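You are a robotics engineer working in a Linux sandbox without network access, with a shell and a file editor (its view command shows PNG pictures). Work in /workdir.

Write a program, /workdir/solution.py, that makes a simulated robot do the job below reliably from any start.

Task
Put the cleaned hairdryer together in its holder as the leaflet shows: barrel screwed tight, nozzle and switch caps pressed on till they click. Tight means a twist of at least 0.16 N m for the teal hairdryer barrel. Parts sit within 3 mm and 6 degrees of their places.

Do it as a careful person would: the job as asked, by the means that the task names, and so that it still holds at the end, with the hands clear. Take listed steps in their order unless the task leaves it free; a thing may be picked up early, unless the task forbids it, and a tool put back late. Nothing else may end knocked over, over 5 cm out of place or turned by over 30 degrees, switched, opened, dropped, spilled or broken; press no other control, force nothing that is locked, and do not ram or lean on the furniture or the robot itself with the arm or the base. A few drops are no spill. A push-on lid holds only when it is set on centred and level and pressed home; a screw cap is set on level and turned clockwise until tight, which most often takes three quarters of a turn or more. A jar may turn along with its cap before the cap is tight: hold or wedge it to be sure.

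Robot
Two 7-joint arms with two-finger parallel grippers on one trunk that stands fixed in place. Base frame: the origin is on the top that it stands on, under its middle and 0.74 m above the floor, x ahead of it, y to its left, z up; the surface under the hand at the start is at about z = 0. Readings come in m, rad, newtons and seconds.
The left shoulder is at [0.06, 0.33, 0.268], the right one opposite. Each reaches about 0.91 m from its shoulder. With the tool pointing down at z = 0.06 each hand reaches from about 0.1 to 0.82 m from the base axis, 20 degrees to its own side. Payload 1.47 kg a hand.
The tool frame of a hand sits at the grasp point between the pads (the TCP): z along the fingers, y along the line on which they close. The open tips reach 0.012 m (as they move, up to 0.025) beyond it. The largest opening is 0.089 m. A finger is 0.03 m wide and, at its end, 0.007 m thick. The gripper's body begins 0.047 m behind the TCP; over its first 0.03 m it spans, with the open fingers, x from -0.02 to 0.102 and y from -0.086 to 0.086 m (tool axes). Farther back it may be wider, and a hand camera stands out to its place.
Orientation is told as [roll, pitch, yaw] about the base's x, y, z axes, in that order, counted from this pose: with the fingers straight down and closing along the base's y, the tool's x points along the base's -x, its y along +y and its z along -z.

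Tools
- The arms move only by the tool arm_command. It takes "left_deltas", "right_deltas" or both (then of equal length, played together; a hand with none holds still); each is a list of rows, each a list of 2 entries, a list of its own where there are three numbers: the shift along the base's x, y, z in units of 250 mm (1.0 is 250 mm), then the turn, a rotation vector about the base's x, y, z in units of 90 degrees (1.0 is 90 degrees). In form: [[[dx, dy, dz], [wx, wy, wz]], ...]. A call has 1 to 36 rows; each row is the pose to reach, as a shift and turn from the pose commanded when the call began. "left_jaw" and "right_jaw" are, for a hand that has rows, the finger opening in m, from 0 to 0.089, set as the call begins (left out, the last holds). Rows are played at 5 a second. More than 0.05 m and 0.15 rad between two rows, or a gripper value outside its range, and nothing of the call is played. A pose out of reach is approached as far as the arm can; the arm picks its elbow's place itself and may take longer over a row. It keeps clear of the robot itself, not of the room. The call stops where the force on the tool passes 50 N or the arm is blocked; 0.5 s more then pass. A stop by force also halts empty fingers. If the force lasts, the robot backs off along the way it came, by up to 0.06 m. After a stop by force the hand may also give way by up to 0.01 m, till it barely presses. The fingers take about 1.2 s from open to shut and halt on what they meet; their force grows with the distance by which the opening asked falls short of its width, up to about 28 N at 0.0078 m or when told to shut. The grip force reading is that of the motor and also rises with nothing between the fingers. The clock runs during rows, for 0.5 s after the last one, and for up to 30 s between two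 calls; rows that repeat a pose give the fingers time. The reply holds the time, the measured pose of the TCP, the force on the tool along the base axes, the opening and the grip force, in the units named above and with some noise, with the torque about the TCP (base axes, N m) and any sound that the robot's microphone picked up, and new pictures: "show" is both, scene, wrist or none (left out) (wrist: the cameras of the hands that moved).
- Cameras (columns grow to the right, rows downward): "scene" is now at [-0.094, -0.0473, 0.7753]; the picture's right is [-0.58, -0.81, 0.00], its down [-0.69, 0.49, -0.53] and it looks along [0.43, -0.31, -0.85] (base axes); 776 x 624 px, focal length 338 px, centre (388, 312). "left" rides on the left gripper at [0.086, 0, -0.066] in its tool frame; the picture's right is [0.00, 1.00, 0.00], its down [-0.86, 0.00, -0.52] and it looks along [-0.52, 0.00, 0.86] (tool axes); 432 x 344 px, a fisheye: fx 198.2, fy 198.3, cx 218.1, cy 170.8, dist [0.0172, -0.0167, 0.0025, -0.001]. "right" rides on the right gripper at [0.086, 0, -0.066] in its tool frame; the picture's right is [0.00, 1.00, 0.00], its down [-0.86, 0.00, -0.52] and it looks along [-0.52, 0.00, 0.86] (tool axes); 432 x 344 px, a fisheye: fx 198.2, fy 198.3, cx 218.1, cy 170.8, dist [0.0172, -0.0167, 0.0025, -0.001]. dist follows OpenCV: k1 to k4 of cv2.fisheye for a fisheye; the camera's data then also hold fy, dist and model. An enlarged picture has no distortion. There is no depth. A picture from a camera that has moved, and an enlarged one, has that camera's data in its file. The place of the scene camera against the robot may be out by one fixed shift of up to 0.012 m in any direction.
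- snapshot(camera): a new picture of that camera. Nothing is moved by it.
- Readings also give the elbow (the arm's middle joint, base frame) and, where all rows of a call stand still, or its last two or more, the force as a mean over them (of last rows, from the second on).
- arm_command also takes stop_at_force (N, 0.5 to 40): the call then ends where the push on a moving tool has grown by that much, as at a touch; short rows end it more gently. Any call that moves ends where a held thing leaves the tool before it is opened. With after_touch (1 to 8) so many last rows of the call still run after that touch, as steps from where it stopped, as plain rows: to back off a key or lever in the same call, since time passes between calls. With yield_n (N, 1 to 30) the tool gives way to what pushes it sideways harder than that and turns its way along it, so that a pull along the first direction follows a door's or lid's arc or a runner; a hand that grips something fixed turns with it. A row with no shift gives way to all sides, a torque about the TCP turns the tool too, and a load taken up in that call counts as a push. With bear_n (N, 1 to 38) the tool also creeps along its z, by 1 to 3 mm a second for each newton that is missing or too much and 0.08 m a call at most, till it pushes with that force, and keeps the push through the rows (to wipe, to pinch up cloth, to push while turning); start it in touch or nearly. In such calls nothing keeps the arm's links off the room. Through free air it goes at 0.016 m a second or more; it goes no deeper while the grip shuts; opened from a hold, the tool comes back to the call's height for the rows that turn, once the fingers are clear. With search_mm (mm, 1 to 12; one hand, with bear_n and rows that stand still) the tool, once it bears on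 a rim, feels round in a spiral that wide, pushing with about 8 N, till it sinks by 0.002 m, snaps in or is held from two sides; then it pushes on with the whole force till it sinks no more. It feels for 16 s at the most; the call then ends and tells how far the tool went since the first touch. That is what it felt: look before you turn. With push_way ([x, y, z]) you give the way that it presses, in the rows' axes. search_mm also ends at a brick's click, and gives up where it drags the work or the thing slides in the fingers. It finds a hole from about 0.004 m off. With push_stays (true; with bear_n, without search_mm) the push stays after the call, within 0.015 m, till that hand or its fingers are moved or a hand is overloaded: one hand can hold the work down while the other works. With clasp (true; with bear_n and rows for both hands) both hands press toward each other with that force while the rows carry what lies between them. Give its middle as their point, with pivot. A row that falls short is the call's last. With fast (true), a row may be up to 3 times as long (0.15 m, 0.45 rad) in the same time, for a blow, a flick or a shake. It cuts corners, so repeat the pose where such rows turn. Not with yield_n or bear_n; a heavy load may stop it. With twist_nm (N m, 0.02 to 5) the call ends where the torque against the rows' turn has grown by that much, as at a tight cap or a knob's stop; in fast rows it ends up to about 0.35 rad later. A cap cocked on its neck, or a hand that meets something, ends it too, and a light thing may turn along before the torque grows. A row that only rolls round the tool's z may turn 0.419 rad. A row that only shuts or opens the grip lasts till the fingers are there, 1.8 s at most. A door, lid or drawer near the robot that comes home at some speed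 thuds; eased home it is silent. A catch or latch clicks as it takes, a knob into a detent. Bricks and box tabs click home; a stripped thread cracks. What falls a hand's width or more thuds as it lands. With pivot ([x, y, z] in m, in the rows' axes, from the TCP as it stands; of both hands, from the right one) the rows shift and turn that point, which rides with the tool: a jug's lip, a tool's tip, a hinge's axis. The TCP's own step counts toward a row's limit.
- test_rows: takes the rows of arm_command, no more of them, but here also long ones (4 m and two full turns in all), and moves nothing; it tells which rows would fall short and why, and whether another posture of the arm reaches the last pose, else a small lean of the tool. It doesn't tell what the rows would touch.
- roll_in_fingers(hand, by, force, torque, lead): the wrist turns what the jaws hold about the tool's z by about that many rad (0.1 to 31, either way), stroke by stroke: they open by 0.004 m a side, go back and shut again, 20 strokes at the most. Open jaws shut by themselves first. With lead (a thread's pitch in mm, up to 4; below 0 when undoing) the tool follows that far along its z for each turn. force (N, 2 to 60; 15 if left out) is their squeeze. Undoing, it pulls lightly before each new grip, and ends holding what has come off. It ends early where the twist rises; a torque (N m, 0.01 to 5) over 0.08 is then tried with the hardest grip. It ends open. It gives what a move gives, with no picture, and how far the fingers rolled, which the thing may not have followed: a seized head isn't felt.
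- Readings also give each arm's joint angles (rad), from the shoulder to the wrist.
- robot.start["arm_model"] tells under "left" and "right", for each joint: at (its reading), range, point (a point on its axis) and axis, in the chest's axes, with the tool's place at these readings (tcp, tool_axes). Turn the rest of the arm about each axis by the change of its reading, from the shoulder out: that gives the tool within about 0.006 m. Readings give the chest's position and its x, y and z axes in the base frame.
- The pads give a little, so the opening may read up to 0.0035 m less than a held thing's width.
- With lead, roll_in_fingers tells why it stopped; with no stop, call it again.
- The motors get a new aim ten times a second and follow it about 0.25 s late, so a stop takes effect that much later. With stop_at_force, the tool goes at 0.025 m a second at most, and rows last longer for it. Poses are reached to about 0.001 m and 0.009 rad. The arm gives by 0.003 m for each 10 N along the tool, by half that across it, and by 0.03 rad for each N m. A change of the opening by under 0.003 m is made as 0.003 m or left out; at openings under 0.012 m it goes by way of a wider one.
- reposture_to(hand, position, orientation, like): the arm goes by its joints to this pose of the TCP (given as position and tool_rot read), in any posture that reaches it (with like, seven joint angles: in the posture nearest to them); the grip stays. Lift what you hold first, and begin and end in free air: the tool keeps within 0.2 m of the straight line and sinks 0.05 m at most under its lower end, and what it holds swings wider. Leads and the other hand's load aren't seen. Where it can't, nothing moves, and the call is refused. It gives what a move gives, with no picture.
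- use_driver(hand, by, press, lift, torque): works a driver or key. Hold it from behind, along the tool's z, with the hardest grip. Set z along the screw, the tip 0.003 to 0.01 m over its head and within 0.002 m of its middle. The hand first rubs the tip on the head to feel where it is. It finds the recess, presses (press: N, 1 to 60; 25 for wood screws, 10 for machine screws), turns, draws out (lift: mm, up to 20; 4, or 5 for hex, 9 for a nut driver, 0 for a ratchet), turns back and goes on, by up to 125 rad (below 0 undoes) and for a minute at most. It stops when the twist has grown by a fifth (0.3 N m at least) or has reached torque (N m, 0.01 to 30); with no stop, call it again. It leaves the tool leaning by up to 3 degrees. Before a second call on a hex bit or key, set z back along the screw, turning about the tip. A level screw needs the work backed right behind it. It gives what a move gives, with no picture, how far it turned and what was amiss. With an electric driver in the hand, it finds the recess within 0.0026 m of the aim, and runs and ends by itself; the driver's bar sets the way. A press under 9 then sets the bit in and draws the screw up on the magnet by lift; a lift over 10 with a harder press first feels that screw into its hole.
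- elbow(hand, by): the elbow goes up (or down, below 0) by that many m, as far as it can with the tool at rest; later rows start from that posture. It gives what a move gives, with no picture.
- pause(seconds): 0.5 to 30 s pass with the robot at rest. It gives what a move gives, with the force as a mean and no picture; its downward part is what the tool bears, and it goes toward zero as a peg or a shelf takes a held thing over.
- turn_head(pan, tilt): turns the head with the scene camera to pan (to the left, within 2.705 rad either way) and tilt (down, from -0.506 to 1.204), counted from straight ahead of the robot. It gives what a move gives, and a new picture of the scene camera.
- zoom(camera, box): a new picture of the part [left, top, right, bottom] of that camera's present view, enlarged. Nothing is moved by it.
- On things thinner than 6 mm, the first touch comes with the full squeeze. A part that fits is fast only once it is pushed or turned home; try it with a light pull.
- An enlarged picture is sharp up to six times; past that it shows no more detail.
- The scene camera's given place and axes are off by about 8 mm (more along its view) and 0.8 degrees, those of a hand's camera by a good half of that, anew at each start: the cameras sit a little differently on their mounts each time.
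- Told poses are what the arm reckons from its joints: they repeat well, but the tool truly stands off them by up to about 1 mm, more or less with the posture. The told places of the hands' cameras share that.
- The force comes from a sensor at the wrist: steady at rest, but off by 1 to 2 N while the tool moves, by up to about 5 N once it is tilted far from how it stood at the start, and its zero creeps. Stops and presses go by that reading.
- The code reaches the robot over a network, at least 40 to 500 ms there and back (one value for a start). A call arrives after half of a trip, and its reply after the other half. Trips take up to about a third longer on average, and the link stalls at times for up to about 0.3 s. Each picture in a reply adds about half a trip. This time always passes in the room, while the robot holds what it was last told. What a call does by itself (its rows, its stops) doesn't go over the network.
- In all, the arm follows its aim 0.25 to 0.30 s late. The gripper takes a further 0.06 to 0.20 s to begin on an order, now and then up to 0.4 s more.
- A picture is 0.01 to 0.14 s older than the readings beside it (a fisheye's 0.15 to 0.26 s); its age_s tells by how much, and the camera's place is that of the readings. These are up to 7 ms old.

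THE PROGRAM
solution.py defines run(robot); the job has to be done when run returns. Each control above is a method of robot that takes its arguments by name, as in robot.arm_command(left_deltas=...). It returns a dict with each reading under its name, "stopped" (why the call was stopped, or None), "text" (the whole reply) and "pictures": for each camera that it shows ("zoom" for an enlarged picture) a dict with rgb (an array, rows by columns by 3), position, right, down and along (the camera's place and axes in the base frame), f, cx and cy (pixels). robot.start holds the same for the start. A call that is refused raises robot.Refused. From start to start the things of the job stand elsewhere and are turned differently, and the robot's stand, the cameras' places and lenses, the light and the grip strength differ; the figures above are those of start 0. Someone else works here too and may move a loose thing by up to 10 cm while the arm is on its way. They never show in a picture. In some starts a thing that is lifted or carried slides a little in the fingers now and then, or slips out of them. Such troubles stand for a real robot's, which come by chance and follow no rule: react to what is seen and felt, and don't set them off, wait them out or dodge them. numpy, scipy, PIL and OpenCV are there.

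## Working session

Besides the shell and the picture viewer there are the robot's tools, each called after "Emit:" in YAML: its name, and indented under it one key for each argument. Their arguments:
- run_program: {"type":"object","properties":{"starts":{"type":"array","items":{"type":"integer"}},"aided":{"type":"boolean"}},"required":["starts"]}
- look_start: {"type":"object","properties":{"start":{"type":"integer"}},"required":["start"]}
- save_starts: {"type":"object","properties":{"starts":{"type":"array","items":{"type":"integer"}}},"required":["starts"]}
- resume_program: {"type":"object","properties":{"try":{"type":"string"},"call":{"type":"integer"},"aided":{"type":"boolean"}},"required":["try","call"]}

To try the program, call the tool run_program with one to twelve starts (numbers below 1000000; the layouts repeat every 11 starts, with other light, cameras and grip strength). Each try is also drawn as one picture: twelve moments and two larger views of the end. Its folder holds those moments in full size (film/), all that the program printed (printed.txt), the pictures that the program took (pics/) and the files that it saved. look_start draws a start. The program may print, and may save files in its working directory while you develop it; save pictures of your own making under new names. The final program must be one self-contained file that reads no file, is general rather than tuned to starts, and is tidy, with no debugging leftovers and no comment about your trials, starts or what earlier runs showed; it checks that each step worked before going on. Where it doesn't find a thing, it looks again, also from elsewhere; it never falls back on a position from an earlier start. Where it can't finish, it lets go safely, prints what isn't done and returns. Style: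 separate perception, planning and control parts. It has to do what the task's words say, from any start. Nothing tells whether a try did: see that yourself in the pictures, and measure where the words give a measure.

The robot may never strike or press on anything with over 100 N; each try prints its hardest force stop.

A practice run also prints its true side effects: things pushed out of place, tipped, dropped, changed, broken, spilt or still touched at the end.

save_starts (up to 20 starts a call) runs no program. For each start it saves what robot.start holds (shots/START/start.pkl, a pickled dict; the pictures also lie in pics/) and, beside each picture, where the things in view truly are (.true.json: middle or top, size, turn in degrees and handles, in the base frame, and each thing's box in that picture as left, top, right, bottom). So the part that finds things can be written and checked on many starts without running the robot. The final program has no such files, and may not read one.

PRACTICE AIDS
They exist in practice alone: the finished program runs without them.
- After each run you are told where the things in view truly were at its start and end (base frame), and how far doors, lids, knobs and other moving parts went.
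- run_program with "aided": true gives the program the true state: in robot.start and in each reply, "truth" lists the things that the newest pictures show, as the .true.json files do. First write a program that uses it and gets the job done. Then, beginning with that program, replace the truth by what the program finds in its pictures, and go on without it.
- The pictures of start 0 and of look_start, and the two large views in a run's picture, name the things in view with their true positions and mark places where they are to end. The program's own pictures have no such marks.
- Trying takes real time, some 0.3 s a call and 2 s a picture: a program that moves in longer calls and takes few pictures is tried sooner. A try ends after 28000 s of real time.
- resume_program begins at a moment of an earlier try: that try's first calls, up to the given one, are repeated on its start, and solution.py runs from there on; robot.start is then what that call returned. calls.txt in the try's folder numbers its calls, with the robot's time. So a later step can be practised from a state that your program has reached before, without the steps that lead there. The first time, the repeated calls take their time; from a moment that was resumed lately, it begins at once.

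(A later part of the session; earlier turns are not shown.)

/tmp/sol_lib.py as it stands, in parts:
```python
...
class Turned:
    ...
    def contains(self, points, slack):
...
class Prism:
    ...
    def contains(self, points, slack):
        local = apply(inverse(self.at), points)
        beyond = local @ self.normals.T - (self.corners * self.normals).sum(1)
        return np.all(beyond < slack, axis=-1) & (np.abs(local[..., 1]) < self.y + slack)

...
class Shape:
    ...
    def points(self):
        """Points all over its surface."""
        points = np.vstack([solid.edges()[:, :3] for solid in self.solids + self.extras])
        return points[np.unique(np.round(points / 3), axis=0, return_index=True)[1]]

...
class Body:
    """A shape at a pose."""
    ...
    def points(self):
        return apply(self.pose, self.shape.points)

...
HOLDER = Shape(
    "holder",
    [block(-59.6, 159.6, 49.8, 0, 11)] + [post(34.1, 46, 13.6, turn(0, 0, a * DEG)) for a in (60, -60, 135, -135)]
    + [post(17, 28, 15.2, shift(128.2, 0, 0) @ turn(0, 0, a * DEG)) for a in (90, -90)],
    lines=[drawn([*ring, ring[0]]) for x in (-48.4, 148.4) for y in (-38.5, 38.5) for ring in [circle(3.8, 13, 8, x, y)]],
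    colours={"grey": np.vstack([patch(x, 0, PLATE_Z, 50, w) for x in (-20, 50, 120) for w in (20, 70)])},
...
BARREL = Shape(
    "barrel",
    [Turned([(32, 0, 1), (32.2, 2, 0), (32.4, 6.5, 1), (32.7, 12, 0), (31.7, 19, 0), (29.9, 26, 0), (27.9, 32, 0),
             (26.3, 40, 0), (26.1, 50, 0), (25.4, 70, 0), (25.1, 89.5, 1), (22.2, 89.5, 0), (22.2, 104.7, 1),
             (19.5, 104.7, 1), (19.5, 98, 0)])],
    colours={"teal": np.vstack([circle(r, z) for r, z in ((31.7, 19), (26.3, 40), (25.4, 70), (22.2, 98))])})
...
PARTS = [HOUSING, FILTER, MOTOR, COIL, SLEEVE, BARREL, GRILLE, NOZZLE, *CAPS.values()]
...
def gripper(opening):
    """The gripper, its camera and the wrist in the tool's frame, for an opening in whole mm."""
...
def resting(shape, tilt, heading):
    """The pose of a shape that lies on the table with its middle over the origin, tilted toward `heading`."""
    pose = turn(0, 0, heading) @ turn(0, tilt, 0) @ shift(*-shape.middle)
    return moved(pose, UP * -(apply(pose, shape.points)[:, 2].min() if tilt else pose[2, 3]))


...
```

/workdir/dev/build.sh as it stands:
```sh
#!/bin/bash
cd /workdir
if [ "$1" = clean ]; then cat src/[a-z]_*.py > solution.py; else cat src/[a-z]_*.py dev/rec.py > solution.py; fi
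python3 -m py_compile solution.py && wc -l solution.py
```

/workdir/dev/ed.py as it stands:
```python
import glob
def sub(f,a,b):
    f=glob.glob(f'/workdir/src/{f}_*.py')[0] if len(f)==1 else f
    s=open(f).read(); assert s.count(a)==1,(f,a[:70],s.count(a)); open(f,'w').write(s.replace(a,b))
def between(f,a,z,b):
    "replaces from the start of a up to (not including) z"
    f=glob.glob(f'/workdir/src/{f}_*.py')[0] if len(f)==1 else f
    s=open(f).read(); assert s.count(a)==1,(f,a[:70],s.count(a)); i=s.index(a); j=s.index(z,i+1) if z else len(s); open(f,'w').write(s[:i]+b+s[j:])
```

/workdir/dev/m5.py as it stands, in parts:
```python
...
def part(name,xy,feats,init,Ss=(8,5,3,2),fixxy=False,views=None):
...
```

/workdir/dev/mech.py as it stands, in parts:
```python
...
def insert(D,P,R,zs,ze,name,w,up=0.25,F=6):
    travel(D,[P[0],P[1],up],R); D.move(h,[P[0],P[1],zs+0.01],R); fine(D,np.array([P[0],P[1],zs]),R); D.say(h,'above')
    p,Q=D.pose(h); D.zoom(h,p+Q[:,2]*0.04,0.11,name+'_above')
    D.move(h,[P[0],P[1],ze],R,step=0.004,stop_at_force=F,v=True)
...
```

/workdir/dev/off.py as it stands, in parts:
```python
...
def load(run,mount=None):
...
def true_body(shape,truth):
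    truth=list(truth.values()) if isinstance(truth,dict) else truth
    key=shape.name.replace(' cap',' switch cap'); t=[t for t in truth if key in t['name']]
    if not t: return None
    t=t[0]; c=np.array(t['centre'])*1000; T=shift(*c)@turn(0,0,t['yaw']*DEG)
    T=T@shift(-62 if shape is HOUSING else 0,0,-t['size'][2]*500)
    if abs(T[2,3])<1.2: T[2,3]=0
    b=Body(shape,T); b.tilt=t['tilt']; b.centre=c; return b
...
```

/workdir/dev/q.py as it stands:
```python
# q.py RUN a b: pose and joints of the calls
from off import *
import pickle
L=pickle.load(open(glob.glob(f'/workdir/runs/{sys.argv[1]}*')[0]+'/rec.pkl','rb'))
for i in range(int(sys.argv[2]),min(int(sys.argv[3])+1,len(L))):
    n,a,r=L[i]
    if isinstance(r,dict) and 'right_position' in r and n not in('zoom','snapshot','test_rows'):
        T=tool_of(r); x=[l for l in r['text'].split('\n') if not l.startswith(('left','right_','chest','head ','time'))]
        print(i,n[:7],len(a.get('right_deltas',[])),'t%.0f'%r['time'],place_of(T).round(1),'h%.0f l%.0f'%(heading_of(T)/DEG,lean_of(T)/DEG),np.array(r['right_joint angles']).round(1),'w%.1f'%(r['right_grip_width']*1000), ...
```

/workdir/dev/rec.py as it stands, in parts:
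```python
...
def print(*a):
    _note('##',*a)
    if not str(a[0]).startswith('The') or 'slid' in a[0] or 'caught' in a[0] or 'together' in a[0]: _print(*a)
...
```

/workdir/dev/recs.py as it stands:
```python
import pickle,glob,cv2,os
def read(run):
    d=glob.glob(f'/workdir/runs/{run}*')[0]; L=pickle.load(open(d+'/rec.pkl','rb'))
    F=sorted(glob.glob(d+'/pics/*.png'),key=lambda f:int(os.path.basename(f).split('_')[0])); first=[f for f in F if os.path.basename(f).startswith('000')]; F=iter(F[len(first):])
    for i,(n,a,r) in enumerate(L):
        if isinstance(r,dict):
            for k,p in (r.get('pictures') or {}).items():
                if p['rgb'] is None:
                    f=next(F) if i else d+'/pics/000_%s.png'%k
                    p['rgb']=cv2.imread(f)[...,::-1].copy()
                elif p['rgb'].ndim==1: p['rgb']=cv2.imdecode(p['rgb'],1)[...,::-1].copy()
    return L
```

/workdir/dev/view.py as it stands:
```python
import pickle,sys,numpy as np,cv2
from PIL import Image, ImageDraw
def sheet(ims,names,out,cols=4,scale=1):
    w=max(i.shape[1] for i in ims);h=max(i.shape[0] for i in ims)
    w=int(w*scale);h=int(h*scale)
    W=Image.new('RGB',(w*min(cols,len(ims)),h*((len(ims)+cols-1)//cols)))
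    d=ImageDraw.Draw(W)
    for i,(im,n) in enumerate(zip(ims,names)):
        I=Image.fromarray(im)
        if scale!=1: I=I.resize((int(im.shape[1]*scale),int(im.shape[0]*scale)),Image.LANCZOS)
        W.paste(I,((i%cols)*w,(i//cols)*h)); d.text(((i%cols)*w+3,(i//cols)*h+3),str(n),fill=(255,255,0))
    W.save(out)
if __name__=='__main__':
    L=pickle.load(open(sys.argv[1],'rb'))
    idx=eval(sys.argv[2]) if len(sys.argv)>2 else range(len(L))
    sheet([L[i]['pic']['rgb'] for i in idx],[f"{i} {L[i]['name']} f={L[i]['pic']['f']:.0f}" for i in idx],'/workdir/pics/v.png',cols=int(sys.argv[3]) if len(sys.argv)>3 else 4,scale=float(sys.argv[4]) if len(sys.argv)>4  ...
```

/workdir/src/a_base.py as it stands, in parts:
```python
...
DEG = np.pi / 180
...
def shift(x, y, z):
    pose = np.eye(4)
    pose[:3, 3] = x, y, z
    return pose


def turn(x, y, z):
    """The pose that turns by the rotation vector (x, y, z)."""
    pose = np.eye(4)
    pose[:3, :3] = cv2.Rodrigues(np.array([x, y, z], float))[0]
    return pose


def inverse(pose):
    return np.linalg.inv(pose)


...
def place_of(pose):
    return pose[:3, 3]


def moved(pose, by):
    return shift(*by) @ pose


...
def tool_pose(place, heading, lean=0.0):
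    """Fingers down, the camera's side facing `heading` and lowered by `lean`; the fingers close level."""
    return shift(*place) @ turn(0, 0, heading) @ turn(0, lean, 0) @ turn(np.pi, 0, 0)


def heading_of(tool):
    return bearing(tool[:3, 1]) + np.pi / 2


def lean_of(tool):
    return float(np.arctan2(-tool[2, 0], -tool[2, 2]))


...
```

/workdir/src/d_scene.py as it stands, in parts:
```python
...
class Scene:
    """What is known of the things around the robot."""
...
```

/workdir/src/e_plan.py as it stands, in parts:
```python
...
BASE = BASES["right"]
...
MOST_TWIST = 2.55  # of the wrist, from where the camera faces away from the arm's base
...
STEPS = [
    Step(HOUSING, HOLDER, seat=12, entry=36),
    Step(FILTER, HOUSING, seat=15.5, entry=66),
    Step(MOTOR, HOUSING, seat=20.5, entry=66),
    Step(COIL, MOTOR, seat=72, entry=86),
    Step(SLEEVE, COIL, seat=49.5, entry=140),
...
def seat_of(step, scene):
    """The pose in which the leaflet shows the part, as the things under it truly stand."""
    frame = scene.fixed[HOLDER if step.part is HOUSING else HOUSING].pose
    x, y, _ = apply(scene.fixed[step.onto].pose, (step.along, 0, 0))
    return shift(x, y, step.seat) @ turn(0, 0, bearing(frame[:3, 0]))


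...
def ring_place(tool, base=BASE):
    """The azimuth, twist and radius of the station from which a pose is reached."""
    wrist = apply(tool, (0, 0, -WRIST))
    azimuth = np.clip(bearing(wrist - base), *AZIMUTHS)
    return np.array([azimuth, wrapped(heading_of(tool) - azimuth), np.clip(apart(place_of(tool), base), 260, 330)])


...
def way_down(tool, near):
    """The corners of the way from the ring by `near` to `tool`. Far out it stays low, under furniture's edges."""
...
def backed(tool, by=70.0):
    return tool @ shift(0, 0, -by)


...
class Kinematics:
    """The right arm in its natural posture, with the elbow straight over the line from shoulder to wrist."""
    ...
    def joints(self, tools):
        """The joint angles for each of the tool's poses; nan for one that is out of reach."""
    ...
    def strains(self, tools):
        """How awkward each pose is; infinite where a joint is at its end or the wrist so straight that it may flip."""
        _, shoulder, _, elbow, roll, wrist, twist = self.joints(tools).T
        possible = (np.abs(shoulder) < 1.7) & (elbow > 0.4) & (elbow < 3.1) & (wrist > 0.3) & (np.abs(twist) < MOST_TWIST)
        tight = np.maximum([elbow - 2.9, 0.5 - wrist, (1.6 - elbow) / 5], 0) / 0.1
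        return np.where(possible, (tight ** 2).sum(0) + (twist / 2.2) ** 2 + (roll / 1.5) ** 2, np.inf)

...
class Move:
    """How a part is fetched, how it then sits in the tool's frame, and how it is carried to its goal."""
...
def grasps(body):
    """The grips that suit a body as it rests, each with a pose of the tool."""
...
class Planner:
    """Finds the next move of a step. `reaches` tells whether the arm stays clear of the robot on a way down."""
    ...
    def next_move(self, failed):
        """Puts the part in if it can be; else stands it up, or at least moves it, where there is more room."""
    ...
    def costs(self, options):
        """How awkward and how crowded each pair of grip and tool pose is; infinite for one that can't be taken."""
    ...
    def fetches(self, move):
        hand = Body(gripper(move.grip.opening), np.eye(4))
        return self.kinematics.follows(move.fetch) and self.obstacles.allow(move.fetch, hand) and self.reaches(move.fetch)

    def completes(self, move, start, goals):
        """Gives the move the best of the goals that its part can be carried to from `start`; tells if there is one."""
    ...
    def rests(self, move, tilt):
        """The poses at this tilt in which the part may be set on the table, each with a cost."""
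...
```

```bash
cd /workdir/dev && cat > p1.py <<'E'
# offline planner check on the true layouts
from off import *
import json,glob
CUPS={0:(335,-290),1:(335,-90),2:(335,-190),3:(335,-340),4:(335,-290),5:(335,-290),9:(285,-440)}
def layout(i):
    T={}
    for f in glob.glob(f'/workdir/shots/{i}/pics/*.true.json'):
        d=json.load(open(f)); d=d if isinstance(d,list) else d.get('things',d)
        for t in d: T[t['name']]=t
    return T
def scene_of(i):
    T=layout(i); sc=Scene(); sc.bare=lambda p,r: True
    for p in PARTS:
        b=true_body(p,T)
        if b is None: print('missing',p.name); continue
        if b.tilt>30:
            b.pose=moved(resting(p,95.6*DEG,[t for n,t in T.items() if 'barrel' in n][0]['yaw']*DEG),b.centre*(1,1,0))
        sc.loose[p]=b
    return sc,T
def P(T): return '%s h%.0f l%.0f tw%.0f'%(place_of(T).round(),heading_of(T)/DEG,lean_of(T)/DEG,ring_place(T)[1]/DEG)
if __name__=='__main__':
  for i in map(int,sys.argv[1:]):
    sc,T=scene_of(i)
    if i not in CUPS: print(i,{n:t['centre'] for n,t in T.items()}); continue
    sc.fixed[HOLDER]=Body(HOLDER,shift(*CUPS[i],0)@turn(0,0,-np.pi/2))
    x0=420 if i==9 else 490
    lf=[t for n,t in T.items() if 'leaflet' in n]
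    y0=lf[0]['centre'][1]*1000 if lf else CUPS[i][1]
    sc.boards=np.array([(x0+0.3*z,y0+y,z) for y in range(-170,171,10) for z in range(0,260,10)],float)
    K=Kinematics(pickle.load(open(f'/workdir/shots/{i}/start.pkl','rb')))
    for st in STEPS:
        for n in range(4):
            t=time.time(); m=Planner(sc,st,K,lambda w:True).next_move([])
            if not m: print(i,st.part.name,'NONE',sc.loose[st.part].middle,'%.1fs'%(time.time()-t)); break
            print(i,st.part.name,P(m.fetch[-1]),'->',P(m.tool),m.seats,'top %.0f'%max(p[2,3] for p in m.carry),len(m.carry),'%.1fs'%(time.time()-t))
            if m.seats: break
            sc.loose[st.part]=Body(st.part,m.goal)
        del sc.loose[st.part]; sc.fixed[st.part]=Body(st.part,m.goal if m and m.seats else seat_of(st,sc))
E
python3 p1.py 0 6 2>&1 | cut -c1-900
```

```text
0 housing [ 186. -261.   47.] h52 l25 tw14 -> [ 336. -288.   59.] h60 l25 tw38 True top 154 15 0.4s
0 filter [ 182. -166.   35.] h49 l15 tw-3 -> [ 218. -120.   35.] h60 l15 tw6 False top 64 9 2.9s
0 filter [ 216. -122.   35.] h60 l-0 tw7 -> [ 335. -290.   51.] h15 l-0 tw7 True top 123 13 0.5s
0 motor [ 345. -118.   74.] h32 l-0 tw-5 -> [ 335. -290.   94.] h15 l-0 tw7 True top 161 13 0.5s
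0 coil [ 453. -355.   60.] h129 l-0 tw133 -> [ 335. -290.  132.] h30 l-0 tw22 True top 167 20 1.0s
0 sleeve [ 411. -547.   80.] h-36 l-0 tw-4 -> [ 335. -290.  130.] h15 l-0 tw7 True top 242 17 0.6s
0 barrel [ 283. -569.   34.] h-47 l-0 tw0 -> [ 304. -611.   34.] h30 l0 tw79 False top 59 15 0.2s
0 barrel [ 304. -611.   34.] h30 l-0 tw79 -> [ 304. -611.   34.] h30 l0 tw79 False top 59 7 0.2s
0 barrel [ 304. -611.   34.] h30 l-0 tw79 -> [ 304. -611.   34.] h30 l0 tw79 False top 59 7 0.2s
0 barrel [ 304. -611.   34.] h30 l-0 tw79 -> [ 304. -611.   34.] h30 l-0 tw79 False top 59 7 0.2s
0 grille [ 427. -431.   31.] h-40 l-0 tw-25 -> [ 335. -290.  186.] h15 l0 tw7 True top 214 14 0.8s
0 nozzle [ 142. -588.   31.] h-73 l-0 tw-1 -> [ 335. -290.  176.] h30 l-0 tw22 True top 223 24 0.3s
0 red cap [ 259. -190.   31.] h37 l25 tw1 -> [ 339. -355.   74.] h-30 l25 tw-18 True top 263 20 0.9s
0 blue cap [  86. -436.   31.] h-77 l35 tw-0 -> [ 344. -391.   74.] h-15 l35 tw-2 True top 108 29 0.4s
6 {'teal hairdryer housing': [0.183, -0.494, 0.027], 'white lint filter': [0.424, -0.205, 0.011], 'hairdryer fan motor': [0.364, -0.277, 0.033], 'copper heater coil': [0.132, -0.175, 0.034], 'beige mica sleeve': [0.438, -0.705, 0.046], 'steel front grille': [0.447, -0.382, 0.008], 'teal hairdryer barrel': [0.417, -0.581, 0.028], 'black hairdryer nozzle': [0.36, -0.7, 0.031], 'red switch cap': [0.436, -0.105, 0.007], 'blue switch cap': [0.513, -0.169, 0.007], 'pink gift box lid flap': [0.315, -0.077, 0.002], 'pink gift box left lid wing': [0.421, 0.021, 0.002], 'desk bell': [0.7, -0.05, 0.428], 'pink gift box lid': [0.315, 0.024, 0.002], 'pink gift box left back ear': [0.431, 0.131, 0.002], 'pink gift box right lid wing': [0.209, 0.021, 0.002]}
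```

```bash
cd /workdir/dev && cat > p2.py <<'E'
from p1 import *
i=int(sys.argv[1]); sc,T=scene_of(i)
sc.fixed[HOLDER]=Body(HOLDER,shift(*CUPS[i],0)@turn(0,0,-np.pi/2))
for st in STEPS[:5]: del sc.loose[st.part]; sc.fixed[st.part]=Body(st.part,seat_of(st,sc))
K=Kinematics(pickle.load(open(f'/workdir/shots/{i}/start.pkl','rb')))
pl=Planner(sc,STEPS[5],K,lambda w:True); b=sc.loose[BARREL]
opts=list(grasps(b))
print(pl.free_spots)
for (g,t),c in zip(opts,pl.costs(opts)):
    load=Body(BARREL,inverse(t)@b.pose); m=Move(g,way_down(t,backed(t)),load)
    R=pl.rests(m,0); tools=[x@inverse(load.pose) for x,_ in R]
    if R: print(P(t),'%.1f'%c,gripper(round(g.width+2)).contains(load.points).any(),len(R),P(tools[0]),np.isfinite(K.strains(tools)).sum(),np.isfinite(pl.costs([(g,x) for x in tools])).sum(), Body(gripper(g.opening),tools[0]).points[gripper(g.opening).points[:,2]<-20,2].min().round(), pl.completes(m,t,R), pl.fetches(m))
E
python3 p2.py 0
```

```text
[array([ 330.6 , -582.34,    0.  ]), array([ 301.35, -555.06,    0.  ]), array([ 292.85, -617.54,    0.  ]), array([ 267.68, -586.46,    0.  ])]
[ 282. -568.   36.] h-47 l35 tw0 0.0 False 48 [ 322. -582.   63.] h-0 l-61 tw79 0 0 54.0 False True
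[ 283. -569.   36.] h-47 l45 tw0 2.2 False 48 [ 322. -582.   64.] h-0 l-51 tw74 0 0 67.0 False True
[ 284. -570.   36.] h-47 l55 tw0 inf False 48 [ 322. -582.   66.] h-0 l-41 tw68 16 16 73.0 True True
[ 282. -568.   36.] h133 l-35 tw-180 inf False 48 [ 339. -582.   63.] h0 l61 tw27 45 37 8.0 False False
[ 283. -569.   36.] h133 l-45 tw-180 inf False 48 [ 339. -582.   64.] h0 l51 tw28 46 41 30.0 False False
[ 284. -570.   36.] h133 l-55 tw-180 inf False 48 [ 339. -582.   66.] h0 l41 tw30 42 40 53.0 False False
```

```bash
cd /workdir/dev && cat > p3.py <<'E'
from p1 import *
K=Kinematics(pickle.load(open(f'/workdir/shots/0/start.pkl','rb')))
for r in (260,330,400):
  for lean in (-35,-45,-55):
    J=K.joints([tool_pose(BASE+(r,0,36),tw*DEG,lean*DEG) for tw in (30,60,90,110,130,150,180)])
    print(r,lean,' | '.join('%3.1f %4.1f %4.1f %4.1f'%tuple(q[[3,4,5,6]]) if np.isfinite(q[0]) else ' '*18 for q in J))
for r in (260,330,400):
  for lean in (61,):
    J=K.joints([tool_pose(BASE+(r,0,63),tw*DEG,lean*DEG) for tw in (0,30,60,90,110,130,150)])
    print(r,lean,' | '.join('%3.1f %4.1f %4.1f %4.1f'%tuple(q[[3,4,5,6]]) if np.isfinite(q[0]) else ' '*18 for q in J))
E
python3 p3.py; for r in 022_start23 023_start11 023_start14; do grep "PLAN barrel" ../runs/$r/dev.txt | cut -c1-150; done; python3 q.py 022_start23 250 268 | cut -c1-170
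```

```text
260 -35 3.1  2.0  0.3 -2.5 | 3.0  1.3  0.6 -2.5 | 2.8  0.8  0.8 -2.6 | 2.7  0.6  0.9 -2.7 | 2.6  0.4  1.0 -2.8 | 2.5  0.2  1.1 -3.0 | 2.5 -0.0  1.1  3.1
260 -45 3.1  2.1  0.6 -2.8 | 3.0  1.3  0.8 -2.7 | 2.7  0.8  1.0 -2.8 | 2.6  0.6  1.1 -2.8 | 2.4  0.4  1.2 -2.9 | 2.4  0.2  1.2 -3.0 | 2.3 -0.0  1.3  3.1
260 -55 3.1  2.0  0.9 -3.0 | 2.9  1.3  1.0 -2.9 | 2.6  0.8  1.1 -2.9 | 2.5  0.6  1.2 -2.9 | 2.3  0.4  1.3 -2.9 | 2.2  0.2  1.4 -3.0 | 2.1 -0.0  1.5  3.1
330 -35 2.8  2.0  0.3 -2.5 | 2.8  1.3  0.6 -2.5 | 2.6  0.8  0.8 -2.6 | 2.5  0.6  1.0 -2.7 | 2.3  0.4  1.1 -2.8 | 2.2  0.2  1.2 -2.9 | 2.2 -0.0  1.2  3.1
330 -45 2.9  2.1  0.6 -2.8 | 2.8  1.4  0.8 -2.7 | 2.5  0.9  1.0 -2.7 | 2.3  0.6  1.1 -2.7 | 2.2  0.4  1.3 -2.8 | 2.1  0.3  1.3 -2.9 | 2.0 -0.0  1.4  3.1
330 -55 2.9  2.1  0.8 -2.9 | 2.7  1.4  1.0 -2.8 | 2.4  0.9  1.2 -2.8 | 2.2  0.7  1.3 -2.8 | 2.1  0.5  1.4 -2.9 | 1.9  0.3  1.5 -3.0 | 1.8 -0.0  1.6  3.1
400 -35 2.6  2.0  0.3 -2.4 | 2.6  1.3  0.6 -2.4 | 2.4  0.8  0.9 -2.5 | 2.2  0.6  1.0 -2.6 | 2.1  0.4  1.2 -2.7 | 2.0  0.2  1.3 -2.9 | 1.9 -0.0  1.3  3.1
400 -45 2.7  2.1  0.5 -2.7 | 2.5  1.4  0.8 -2.6 | 2.3  0.9  1.0 -2.6 | 2.1  0.6  1.2 -2.7 | 1.9  0.4  1.4 -2.8 | 1.8  0.3  1.5 -2.9 | 1.7 -0.0  1.5  3.1
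400 -55 2.7  2.2  0.8 -2.9 | 2.5  1.5  1.0 -2.7 | 2.2  0.9  1.2 -2.7 | 2.0  0.7  1.4 -2.7 | 1.8  0.5  1.5 -2.8 | 1.6  0.3  1.7 -2.9 | 1.5 -0.0  1.8  3.1
260 61 2.1  0.0  1.6 -0.0 | 2.1 -0.2  1.6 -0.1 | 2.3 -0.5  1.4 -0.2 | 2.6 -0.8  1.3 -0.3 | 2.8 -1.1  1.2 -0.3 | 3.0 -1.4  1.1 -0.2 | 3.2 -1.8  1.0 -0.2
330 61 1.7  0.0  1.8 -0.0 | 1.8 -0.3  1.7 -0.2 | 2.1 -0.6  1.5 -0.3 | 2.4 -0.9  1.3 -0.4 | 2.6 -1.2  1.2 -0.3 | 2.8 -1.6  1.0 -0.3 | 3.0 -2.1  0.9 -0.2
400 61 1.3  0.0  2.0 -0.0 | 1.5 -0.3  1.8 -0.2 | 1.8 -0.6  1.6 -0.4 | 2.2 -0.9  1.3 -0.5 | 2.4 -1.2  1.2 -0.4 | 2.6 -1.6  1.0 -0.4 | 2.8 -2.2  0.9 -0.3
243 PLAN barrel ('[ 363. -328.   36.] h258 l-35 tw-125', '->', '[ 372. -446.   63.] h-90 l61 tw-43', False) [-0.26 -0.56  0.79  2.27  0.4   1.32 -0.37
441 PLAN barrel ('[ 373. -438.   85.] h-15 l-0 tw4', '->', '[ 372. -437.   85.] h-15 l-0 tw4', False) [-1.13  0.06  0.29  2.07  0.64  1.86  0.65]
467 PLAN barrel ('[ 373. -437.   85.] h-15 l-0 tw4', '->', '[336. -91. 141.] h180 l0 tw139', True) [-0.77 -0.54  0.35  2.39  0.2   1.28 -0.26]
206 PLAN barrel ('[ 265. -569.   34.] h223 l-0 tw-87', '->', '[349. -96.  34.] h120 l0 tw81', False) [ 1.31 -1.12 -0.75  2.46 -0.66  1.64  0.73]
233 PLAN barrel ('[350. -98.  36.] h120 l35 tw62', '->', '[ 347. -107.   63.] h-0 l-61 tw-68', False) [ 2.09 -1.12 -0.91  2.32 -0.79  1.68 -0.63]
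258 PLAN barrel ('[ 355. -107.   85.] h30 l-0 tw-7', '->', '[ 334. -291.  141.] h151 l0 tw143', True) [ 1.68 -0.83 -0.35  2.54 -0.26  1.41  1.48]
204 PLAN barrel ('[ 240. -627.   36.] h-55 l-35 tw7', '->', '[ 165. -564.   63.] h-30 l61 tw20', False) [-0.32 -0.73  0.22  2.52  0.15  1.34 -0.15]
236 PLAN barrel ('[ 158. -560.   85.] h-60 l-0 tw7', '->', '[ 336. -341.  141.] h135 l0 tw137', True) [-2.52 -0.75  1.27  1.97 -2.43 -1.47  1.71]
250 arm_com 15 t474 [ 363.7 -325.7   39.1] h258 l-35 [-1.2 -1.1  1.8  2.6  0.7  0.9  1.6] w72.4 ["right joints allow a turn about the tool's z of: [0.349, -5.585]"]
251 arm_com 3 t476 [ 362.5 -327.8   36.5] h258 l-35 [-1.2 -1.1  1.8  2.6  0.7  0.9  1.6] w72.4 ["right joints allow a turn about the tool's z of: [0.524, -5.585]"]
252 arm_com 1 t478 [ 362.5 -327.8   36.5] h258 l-35 [-1.2 -1.1  1.8  2.6  0.7  0.9  1.6] w53.3 ["right joints allow a turn about the tool's z of: [0.524, -5.585]"]
254 arm_com 8 t481 [ 371.2 -288.8   93.6] h257 l-35 [-1.1 -1.1  1.6  2.5  0.6  1.1  1.7] w53.3 ["right joints allow a turn about the tool's z of: [0.175, -5.934]"]
255 arm_com 8 t484 [ 372.  -289.1  269.7] h257 l-35 [-1.1 -1.   1.1  2.3  0.3  1.5  1.5] w53.3 ["right joints allow a turn about the tool's z of: [2.269, -5.236]"]
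256 arm_com 27 t490 [ 371.7 -446.1  270.2] h270 l61 [-1.2  0.1  0.3  2.1  0.6  1.9  0.6] w53.3 ["right joints allow a turn about the tool's z of: [2.269, -3.665]"]
257 arm_com 9 t492 [ 371.5 -445.3  102.4] h-90 l60 [-1.1  0.4  0.3  2.2  0.6  1.5  0.5] w53.3 ["right joints allow a turn about the tool's z of: [2.618, -4.712]"]
259 arm_com 4 t495 [ 372.  -446.4   81.4] h-90 l61 [-1.1  0.4  0.3  2.2  0.6  1.4  0.5] w53.3 ["right joints allow a turn about the tool's z of: [2.618, -4.712]"]
260 arm_com 3 t496 [ 372.1 -446.2   77.3] h-90 l61 [-1.1  0.4  0.3  2.2  0.6  1.4  0.5] w53.3 ["right joints allow a turn about the tool's z of: [2.618, -4.712]"]
261 arm_com 3 t498 [ 371.8 -446.1   73.3] h-90 l61 [-1.1  0.5  0.3  2.2  0.6  1.4  0.4] w53.3 ["right joints allow a turn about the tool's z of: [2.793, -4.712]"]
262 arm_com 12 t500 [ 372.3 -446.2   63. ] h-90 l61 [-1.1  0.5  0.3  2.2  0.6  1.4  0.4] w53.3 ["right joints allow a turn about the tool's z of: [2.793, -4.712]", "stopp
263 arm_com 1 t501 [ 372.2 -446.1   62.9] h-90 l61 [-1.1  0.5  0.3  2.2  0.6  1.4  0.4] w72.4 ["right joints allow a turn about the tool's z of: [2.793, -4.712]"]
264 arm_com 7 t504 [ 371.9 -445.9   87.7] h-90 l61 [-1.1  0.4  0.3  2.2  0.6  1.4  0.4] w72.4 ["right joints allow a turn about the tool's z of: [2.618, -4.712]"]
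265 arm_com 4 t505 [ 372.1 -445.5  102.9] h270 l61 [-1.1  0.4  0.3  2.2  0.6  1.5  0.5] w72.4 ["right joints allow a turn about the tool's z of: [2.618, -4.887]"]
266 arm_com 8 t508 [ 372.1 -445.4  270.5] h270 l61 [-1.1  0.1  0.3  2.1  0.6  1.9  0.7] w72.4 ["right joints allow a turn about the tool's z of: [2.269, -3.665]"]
```

```bash
cd /workdir/dev && cat > /tmp/ed3.py <<'E'
import sys; sys.path.insert(0,'/workdir/dev')
from ed import *
sub('e','''        possible = (np.abs(shoulder) < 1.7) & (elbow > 0.4) & (elbow < 3.1) & (wrist > 0.3) & (np.abs(twist) < MOST_TWIST)
''','''        possible = np.all([np.abs(shoulder) < 1.7, elbow > 0.4, elbow < 3.1, np.abs(roll) < 1.6, wrist > 0.3,
                           np.abs(twist) < 2.92, [abs(ring_place(tool)[1]) < MOST_TWIST for tool in tools]], axis=0)
''')
E
python3 /tmp/ed3.py; sed -i 's/^CUPS=.*/CUPS={0:(335,-290),1:(335,-90),2:(335,-190),3:(335,-340),4:(335,-290),5:(335,-290),9:(285,-440)}/' p1.py; for i in 0 1 2 3 4 5 9; do python3 p1.py $i > /tmp/p$i.txt 2>&1 & done; wait; cat /tmp/p[0-59].txt | grep -v "l-\?0 tw.* l-\?0 tw.*True" | grep -v "cap.*True" | cut -c1-130
```

```text
0 housing [ 186. -261.   47.] h52 l25 tw14 -> [ 336. -288.   59.] h60 l25 tw38 True top 154 15 1.5s
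0 filter [ 182. -166.   35.] h49 l15 tw-3 -> [ 218. -120.   35.] h60 l15 tw6 False top 64 9 13.4s
0 barrel [ 282. -568.   36.] h-47 l35 tw0 -> [ 289. -625.   63.] h60 l-61 tw136 False top 149 30 0.9s
1 housing [ 184. -122.   31.] h84 l15 tw20 -> [ 335. -148.   43.] h-90 l15 tw-113 True top 110 31 2.0s
1 motor [92. 52. 74.] h45 l15 tw-23 -> [337. -88.  94.] h45 l15 tw3 True top 166 17 3.9s
1 barrel [ 348. -336.   34.] h-12 l-0 tw-11 -> [ 429. -337.   34.] h270 l-0 tw-89 False top 59 15 0.7s
1 barrel [ 429. -338.   36.] h90 l35 tw70 -> [ 434. -357.   63.] h120 l-61 tw144 False top 121 28 1.3s
1 nozzle [ 244. -402.   31.] h-14 l15 tw5 -> [ 294. -449.   31.] h-30 l15 tw-2 False top 59 9 1.1s
2 housing [ 197. -216.   47.] h36 l25 tw-2 -> [ 333. -189.   59.] h150 l25 tw103 True top 126 27 2.1s
2 nozzle [ 228. -351.   31.] h-21 l25 tw-8 -> [ 326. -466.   31.] h-30 l25 tw-2 False top 91 14 1.7s
3 housing [ 217. -313.   47.] h-43 l25 tw-30 -> [ 337. -342.   59.] h-45 l25 tw-31 True top 115 12 1.7s
3 barrel [ 237. -644.   36.] h215 l35 tw-64 -> [ 259. -647.   63.] h180 l-61 tw-143 False top 116 28 0.9s
3 nozzle [  80. -457.   30.] h-84 l35 tw-1 -> [ 198. -560.   30.] h-60 l35 tw-1 False top 66 19 1.1s
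4 housing [ 141. -133.   31.] h65 l15 tw-2 -> [ 335. -348.   43.] h-90 l15 tw-73 True top 129 27 2.0s
4 filter [ 212. -352.   34.] h-59 l35 tw-26 -> [ 199. -561.   34.] h-60 l35 tw-1 False top 95 19 3.8s
4 barrel NONE [ 445.   -214.     28.61] 0.7s
4 grille [ 206. -431.   31.] h-67 l25 tw-20 -> [ 339. -289.  186.] h15 l25 tw5 True top 220 22 1.9s
5 housing [ 193. -265.   31.] h87 l25 tw36 -> [ 335. -350.   43.] h-90 l25 tw-66 True top 124 36 1.9s
5 barrel [ 331. -574.   34.] h1 l-0 tw43 -> [ 337. -571.   34.] h240 l-0 tw-79 False top 59 24 0.8s
5 barrel [ 336. -573.   36.] h60 l35 tw79 -> [ 326. -590.   63.] h60 l-61 tw130 False top 121 28 1.1s
9 filter [ 143. -438.   34.] h-48 l35 tw2 -> [ 273. -113.   34.] h60 l35 tw10 False top 136 34 3.9s
9 motor [ 207. -237.   74.] h30 l25 tw-1 -> [ 289. -443.   94.] h-30 l25 tw-3 True top 167 22 1.7s
9 sleeve [  29. -568.   80.] h262 l15 tw-0 -> [ 287. -441.  130.] h-30 l15 tw-3 True top 246 22 1.7s
9 barrel [ 209. -787.   36.] h147 l35 tw-127 -> [ 149. -692.   63.] h30 l-61 tw130 False top 97 53 1.1s
9 grille [ 249. -329.   31.] h17 l25 tw11 -> [ 289. -442.  186.] h-30 l25 tw-3 True top 220 18 2.5s
```

```bash
cd /workdir/dev && cat > /tmp/ed3.py <<'E'
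import sys; sys.path.insert(0,'/workdir/dev')
from ed import *
sub('e','(1.6 - elbow) / 5], 0) / 0.1','(1.6 - elbow) / 5, (np.abs(twist) - 2.6) / 2], 0) / 0.1')
E
python3 /tmp/ed3.py; cd ..; dev/build.sh
```

```text
1845 solution.py
```

Emit:
run_program:
  starts: [12,14,15,16]
  aided: true

```text
start 12: the program ran to its end; ended at 980 s after 476 calls; force stops 0; side effects: none; picture: runs/024_start12/film.png
truly, at the start (base frame, m): teal hairdryer housing middle [0.184, -0.118, 0.027], turned 84.0 degrees; white lint filter middle [0.183, 0.034, 0.011], turned 46.0 degrees; hairdryer fan motor middle [0.09, 0.05, 0.033], turned -105.0 degrees; copper heater coil middle [0.428, 0.091, 0.034], turned -71.0 degrees; beige mica sleeve middle [0.442, -0.237, 0.046], turned -10.0 degrees; steel front grille middle [0.442, -0.04, 0.008], turned 113.0 degrees; teal hairdryer barrel middle [0.36, -0.339, 0.028], turned 168.0 degrees; black hairdryer nozzle middle [0.242, -0.401, 0.031], turned -59.0 degrees; red switch cap middle [0.274, 0.1, 0.007], turned -94.0 degrees; blue switch cap middle [0.321, 0.15, 0.007], turned 134.0 degrees; leaflet middle [0.586, -0.097, 0.133], turned -90.0 degrees; empty tissue box middle [0.71, -0.1, 0.441], turned 94.0 degrees; snake plant middle [0.7, -0.47, 0.575], turned 90.0 degrees; pink gift box lid flap middle [0.315, 0.223, 0.002], turned to 0.0 degrees (shut 90.0, open 0.0); desk bell middle [0.7, 0.25, 0.428], turned 90.0 degrees; desk bell button middle [0.7, 0.25, 0.463], slid to -0.0 (shut 0.0, open 0.006)
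truly, at the end (base frame, m): teal hairdryer housing middle [0.336, -0.151, 0.039], turned -90.0 degrees; white lint filter middle [0.337, -0.09, 0.026], turned 16.0 degrees; copper heater coil middle [0.337, -0.091, 0.106], turned 144.0 degrees; beige mica sleeve middle [0.336, -0.091, 0.095], turned 35.0 degrees; steel front grille middle [0.336, -0.09, 0.162], turned -66.0 degrees; teal hairdryer barrel middle [0.336, -0.09, 0.109], turned 30.0 degrees; black hairdryer nozzle middle [0.336, -0.09, 0.177], turned -90.0 degrees; red switch cap middle [0.336, -0.152, 0.05], turned 117.0 degrees; blue switch cap middle [0.336, -0.188, 0.05], turned 149.0 degrees; pink gift box right side middle [0.199, 0.542, 0.002], turned to 0.0 degrees (shut 90.0, open 0.0); pink gift box right front ear middle [0.199, 0.654, 0.002], turned to -0.0 degrees (shut 90.0, open 0.0); pink gift box middle [0.315, 0.542, 0.002], turned -180.0 degrees; pink gift box right back ear middle [0.199, 0.431, 0.002], turned to 0.0 degrees (shut 90.0, open 0.0); pink gift box front wall middle [0.315, 0.653, 0.002], turned to -0.0 degrees (shut 90.0, open 0.0); pink gift box wall top middle [0.315, 0.681, 0.002], turned to -0.0 degrees (shut 90.0, open 0.0); pink gift box inner wall middle [0.315, 0.708, 0.002], turned to -0.0 degrees (shut 90.0, open 0.0)
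truly, parts that move: pink gift box lid flap turns from 90 (shut) to 0 (open) degrees: 0 at the start, 0 to 0 on the way, 0 at the end; desk bell button slides from 0 (shut) to 6 (open) mm: -0 at the start, -0 to -0 on the way, -0 at the end; pink gift box right back ear turns from 90 (shut) to 0 (open) degrees: 0 at the start, 0 to 0 on the way, 0 at the end; pink gift box front wall turns from 90 (shut) to 0 (open) degrees: -0 at the start, -0 to -0 on the way, -0 at the end; pink gift box back wall turns from 90 (shut) to 0 (open) degrees: -0 at the start, -0 to -0 on the way, -0 at the end; pink gift box right lid wing turns from 90 (shut) to 0 (open) degrees: 0 at the start, 0 to 0 on the way, 0 at the end; pink gift box left side turns from 90 (shut) to 0 (open) degrees: 0 at the start, 0 to 0 on the way, 0 at the end; pink gift box right side turns from 90 (shut) to 0 (open) degrees: 0 at the start, 0 to 0 on the way, 0 at the end
The coil has slid by 2.9 mm and 8 degrees in the fingers.
The coil has caught 17.0 mm too high.
The coil has caught 15.1 mm too high.
The grille has slid by 5.3 mm and 0 degrees in the fingers.
The hairdryer is put together.
cpu 70 s, calls 476

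start 14: the program ran to its end; ended at 850 s after 460 calls; force stops 0; side effects: none; picture: runs/024_start14/film.png
truly, at the start (base frame, m): teal hairdryer housing middle [0.217, -0.373, 0.027], turned -88.0 degrees; white lint filter middle [0.252, -0.11, 0.011], turned -8.0 degrees; hairdryer fan motor middle [0.42, -0.255, 0.033], turned 130.0 degrees; copper heater coil middle [0.331, -0.216, 0.034], turned 13.0 degrees; beige mica sleeve middle [0.39, -0.631, 0.046], turned -179.0 degrees; steel front grille middle [0.429, -0.338, 0.008], turned -158.0 degrees; teal hairdryer barrel middle [0.246, -0.638, 0.028], turned -145.0 degrees; black hairdryer nozzle middle [0.079, -0.449, 0.031], turned -129.0 degrees; red switch cap middle [0.157, -0.224, 0.007], turned -13.0 degrees; blue switch cap middle [0.271, -0.2, 0.007], turned 26.0 degrees; pink gift box left lid wing middle [0.421, 0.071, 0.002], turned to 0.0 degrees (shut 90.0, open 0.0); pink gift box lid flap middle [0.315, -0.027, 0.002], turned to 0.0 degrees (shut 90.0, open 0.0); pink gift box lid middle [0.315, 0.074, 0.002], turned to 0.0 degrees (shut 90.0, open 0.0); pink gift box left back ear middle [0.431, 0.181, 0.002], turned to 0.0 degrees (shut 90.0, open 0.0); leaflet middle [0.584, -0.311, 0.133], turned -91.0 degrees; pink gift box back wall middle [0.315, 0.18, 0.002], turned to -0.0 degrees (shut 90.0, open 0.0)
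truly, at the end (base frame, m): teal hairdryer housing middle [0.336, -0.402, 0.039], turned -90.0 degrees; white lint filter middle [0.336, -0.34, 0.026], turned -45.0 degrees; hairdryer fan motor middle [0.336, -0.34, 0.053], turned 139.0 degrees; copper heater coil middle [0.336, -0.34, 0.106], turned -33.0 degrees; beige mica sleeve middle [0.335, -0.34, 0.095], turned -135.0 degrees; steel front grille middle [0.337, -0.341, 0.162], turned -158.0 degrees; teal hairdryer barrel middle [0.336, -0.341, 0.109], turned 57.0 degrees; black hairdryer nozzle middle [0.336, -0.341, 0.177], turned -90.0 degrees; red switch cap middle [0.336, -0.403, 0.05], turned -88.0 degrees; blue switch cap middle [0.336, -0.439, 0.05], turned -19.0 degrees; pink gift box right front ear middle [0.199, 0.404, 0.002], turned to -0.0 degrees (shut 90.0, open 0.0); pink gift box inner wall middle [0.315, 0.458, 0.002], turned to -0.0 degrees (shut 90.0, open 0.0); pink gift box wall top middle [0.315, 0.431, 0.002], turned to -0.0 degrees (shut 90.0, open 0.0); pink gift box front wall middle [0.315, 0.403, 0.002], turned to -0.0 degrees (shut 90.0, open 0.0); pink gift box right side middle [0.199, 0.292, 0.002], turned to 0.0 degrees (shut 90.0, open 0.0)
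truly, parts that move: pink gift box left lid wing turns from 90 (shut) to 0 (open) degrees: 0 at the start, 0 to 0 on the way, 0 at the end; pink gift box lid flap turns from 90 (shut) to 0 (open) degrees: 0 at the start, 0 to 0 on the way, 0 at the end; pink gift box lid turns from 90 (shut) to 0 (open) degrees: 0 at the start, 0 to 0 on the way, 0 at the end; pink gift box left back ear turns from 90 (shut) to 0 (open) degrees: 0 at the start, 0 to 0 on the way, 0 at the end; pink gift box back wall turns from 90 (shut) to 0 (open) degrees: -0 at the start, -0 to -0 on the way, -0 at the end; pink gift box inner wall turns from 90 (shut) to 0 (open) degrees: -0 at the start, -0 to -0 on the way, -0 at the end; pink gift box wall top turns from 90 (shut) to 0 (open) degrees: -0 at the start, -0 to -0 on the way, -0 at the end; pink gift box front wall turns from 90 (shut) to 0 (open) degrees: -0 at the start, -0 to -0 on the way, -0 at the end
The sleeve has caught 5.2 mm too high.
The sleeve has slid by 5.3 mm and 0 degrees in the fingers.
The sleeve has caught 38.3 mm too high.
The barrel has slid by 3.8 mm and 0 degrees in the fingers.
The hairdryer is put together.
cpu 70 s, calls 460

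start 15: the program ran to its end; ended at 858 s after 449 calls; force stops 0; side effects: none; picture: runs/024_start15/film.png
truly, at the start (base frame, m): teal hairdryer housing middle [0.143, -0.129, 0.027], turned 65.0 degrees; white lint filter middle [0.207, -0.344, 0.011], turned 46.0 degrees; hairdryer fan motor middle [0.301, -0.159, 0.033], turned -18.0 degrees; copper heater coil middle [0.414, -0.052, 0.034], turned -32.0 degrees; beige mica sleeve middle [0.436, -0.597, 0.046], turned 105.0 degrees; steel front grille middle [0.204, -0.427, 0.008], turned -172.0 degrees; teal hairdryer barrel middle [0.445, -0.214, 0.029], turned 78.0 degrees; black hairdryer nozzle middle [0.346, -0.535, 0.031], turned -60.0 degrees; red switch cap middle [0.356, -0.038, 0.007], turned -63.0 degrees; blue switch cap middle [0.405, -0.155, 0.007], turned 178.0 degrees; desk bell middle [0.7, 0.05, 0.428], turned 90.0 degrees; pink gift box left lid wing middle [0.421, 0.121, 0.002], turned to 0.0 degrees (shut 90.0, open 0.0); pink gift box lid flap middle [0.315, 0.023, 0.002], turned to 0.0 degrees (shut 90.0, open 0.0); pink gift box lid middle [0.315, 0.124, 0.002], turned to 0.0 degrees (shut 90.0, open 0.0); empty tissue box middle [0.71, -0.3, 0.441], turned 94.0 degrees; pink gift box left back ear middle [0.431, 0.231, 0.002], turned to 0.0 degrees (shut 90.0, open 0.0)
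truly, at the end (base frame, m): teal hairdryer housing middle [0.335, -0.353, 0.039], turned -90.0 degrees; white lint filter middle [0.336, -0.292, 0.026], turned 108.0 degrees; hairdryer fan motor middle [0.335, -0.291, 0.053], turned -30.0 degrees; copper heater coil middle [0.334, -0.291, 0.106], turned -26.0 degrees; beige mica sleeve middle [0.335, -0.29, 0.095], turned 152.0 degrees; steel front grille middle [0.336, -0.291, 0.162], turned -97.0 degrees; teal hairdryer barrel middle [0.335, -0.292, 0.109], turned 70.0 degrees; black hairdryer nozzle middle [0.335, -0.292, 0.177], turned -89.0 degrees; red switch cap middle [0.335, -0.354, 0.05], turned -141.0 degrees; blue switch cap middle [0.335, -0.39, 0.05], turned 101.0 degrees; pink gift box right front ear middle [0.199, 0.454, 0.002], turned to -0.0 degrees (shut 90.0, open 0.0); pink gift box inner wall middle [0.315, 0.508, 0.002], turned to -0.0 degrees (shut 90.0, open 0.0); pink gift box wall top middle [0.315, 0.481, 0.002], turned to -0.0 degrees (shut 90.0, open 0.0); pink gift box front wall middle [0.315, 0.453, 0.002], turned to -0.0 degrees (shut 90.0, open 0.0); pink gift box right side middle [0.199, 0.342, 0.002], turned to 0.0 degrees (shut 90.0, open 0.0); pink gift box middle [0.315, 0.342, 0.002], turned -180.0 degrees
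truly, parts that move: pink gift box left lid wing turns from 90 (shut) to 0 (open) degrees: 0 at the start, 0 to 0 on the way, 0 at the end; pink gift box lid flap turns from 90 (shut) to 0 (open) degrees: 0 at the start, 0 to 0 on the way, 0 at the end; pink gift box lid turns from 90 (shut) to 0 (open) degrees: 0 at the start, 0 to 0 on the way, 0 at the end; pink gift box left back ear turns from 90 (shut) to 0 (open) degrees: 0 at the start, 0 to 0 on the way, 0 at the end; pink gift box right front ear turns from 90 (shut) to 0 (open) degrees: -0 at the start, -0 to -0 on the way, -0 at the end; pink gift box inner wall turns from 90 (shut) to 0 (open) degrees: -0 at the start, -0 to -0 on the way, -0 at the end; pink gift box wall top turns from 90 (shut) to 0 (open) degrees: -0 at the start, -0 to -0 on the way, -0 at the end; pink gift box front wall turns from 90 (shut) to 0 (open) degrees: -0 at the start, -0 to -0 on the way, -0 at the end
The hairdryer is put together.
cpu 71 s, calls 449

start 16: the program ran to its end; ended at 959 s after 460 calls; force stops 0; side effects: none; picture: runs/024_start16/film.png
truly, at the start (base frame, m): teal hairdryer housing middle [0.193, -0.263, 0.027], turned 87.0 degrees; white lint filter middle [0.489, -0.045, 0.011], turned -92.0 degrees; hairdryer fan motor middle [0.296, -0.153, 0.033], turned 97.0 degrees; copper heater coil middle [0.232, -0.091, 0.034], turned -90.0 degrees; beige mica sleeve middle [0.429, -0.39, 0.046], turned -73.0 degrees; steel front grille middle [0.433, -0.315, 0.008], turned -33.0 degrees; teal hairdryer barrel middle [0.344, -0.574, 0.028], turned -179.0 degrees; black hairdryer nozzle middle [0.537, -0.601, 0.031], turned -36.0 degrees; red switch cap middle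 [0.367, -0.138, 0.007], turned 13.0 degrees; blue switch cap middle [0.189, -0.434, 0.007], turned 91.0 degrees; desk bell middle [0.7, 0.05, 0.428], turned 90.0 degrees; pink gift box lid flap middle [0.315, 0.023, 0.002], turned to 0.0 degrees (shut 90.0, open 0.0); pink gift box left lid wing middle [0.421, 0.121, 0.002], turned to 0.0 degrees (shut 90.0, open 0.0); pink gift box lid middle [0.315, 0.124, 0.002], turned to 0.0 degrees (shut 90.0, open 0.0); pink gift box right lid wing middle [0.209, 0.121, 0.002], turned to 0.0 degrees (shut 90.0, open 0.0); snake plant middle [0.7, -0.67, 0.575], turned 90.0 degrees
truly, at the end (base frame, m): teal hairdryer housing middle [0.334, -0.351, 0.039], turned -90.0 degrees; white lint filter middle [0.334, -0.291, 0.027], turned -92.0 degrees; hairdryer fan motor middle [0.334, -0.29, 0.054], turned 66.0 degrees; copper heater coil middle [0.334, -0.29, 0.106], turned -151.0 degrees; beige mica sleeve middle [0.334, -0.29, 0.096], turned -72.0 degrees; steel front grille middle [0.335, -0.29, 0.162], turned -32.0 degrees; teal hairdryer barrel middle [0.334, -0.29, 0.109], turned 65.0 degrees; black hairdryer nozzle middle [0.186, -0.58, 0.02], turned -55.0 degrees; red switch cap middle [0.367, -0.138, 0.007], turned 13.0 degrees; blue switch cap middle [0.189, -0.434, 0.007], turned 91.0 degrees; pink gift box right front ear middle [0.199, 0.454, 0.002], turned to -0.0 degrees (shut 90.0, open 0.0); pink gift box inner wall middle [0.315, 0.508, 0.002], turned to -0.0 degrees (shut 90.0, open 0.0); pink gift box wall top middle [0.315, 0.481, 0.002], turned to -0.0 degrees (shut 90.0, open 0.0); pink gift box front wall middle [0.315, 0.453, 0.002], turned to -0.0 degrees (shut 90.0, open 0.0); pink gift box right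 side middle [0.199, 0.342, 0.002], turned to 0.0 degrees (shut 90.0, open 0.0); pink gift box middle [0.315, 0.342, 0.002], turned -180.0 degrees
truly, parts that move: pink gift box lid flap turns from 90 (shut) to 0 (open) degrees: 0 at the start, 0 to 0 on the way, 0 at the end; pink gift box left lid wing turns from 90 (shut) to 0 (open) degrees: 0 at the start, 0 to 0 on the way, 0 at the end; pink gift box lid turns from 90 (shut) to 0 (open) degrees: 0 at the start, 0 to 0 on the way, 0 at the end; pink gift box right lid wing turns from 90 (shut) to 0 (open) degrees: 0 at the start, 0 to 0 on the way, 0 at the end; pink gift box right front ear turns from 90 (shut) to 0 (open) degrees: -0 at the start, -0 to -0 on the way, -0 at the end; pink gift box inner wall turns from 90 (shut) to 0 (open) degrees: -0 at the start, -0 to -0 on the way, -0 at the end; pink gift box wall top turns from 90 (shut) to 0 (open) degrees: -0 at the start, -0 to -0 on the way, -0 at the end; pink gift box front wall turns from 90 (shut) to 0 (open) degrees: -0 at the start, -0 to -0 on the way, -0 at the end
Setback: the part has slipped out of the fingers.
The housing has slid by 2.2 mm and 3 degrees in the fingers.
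Setback: the part has slipped out of the fingers.
Stopped: the nozzle is nowhere to be seen.
Not done: nozzle, red cap, blue cap.
cpu 85 s, calls 460
```

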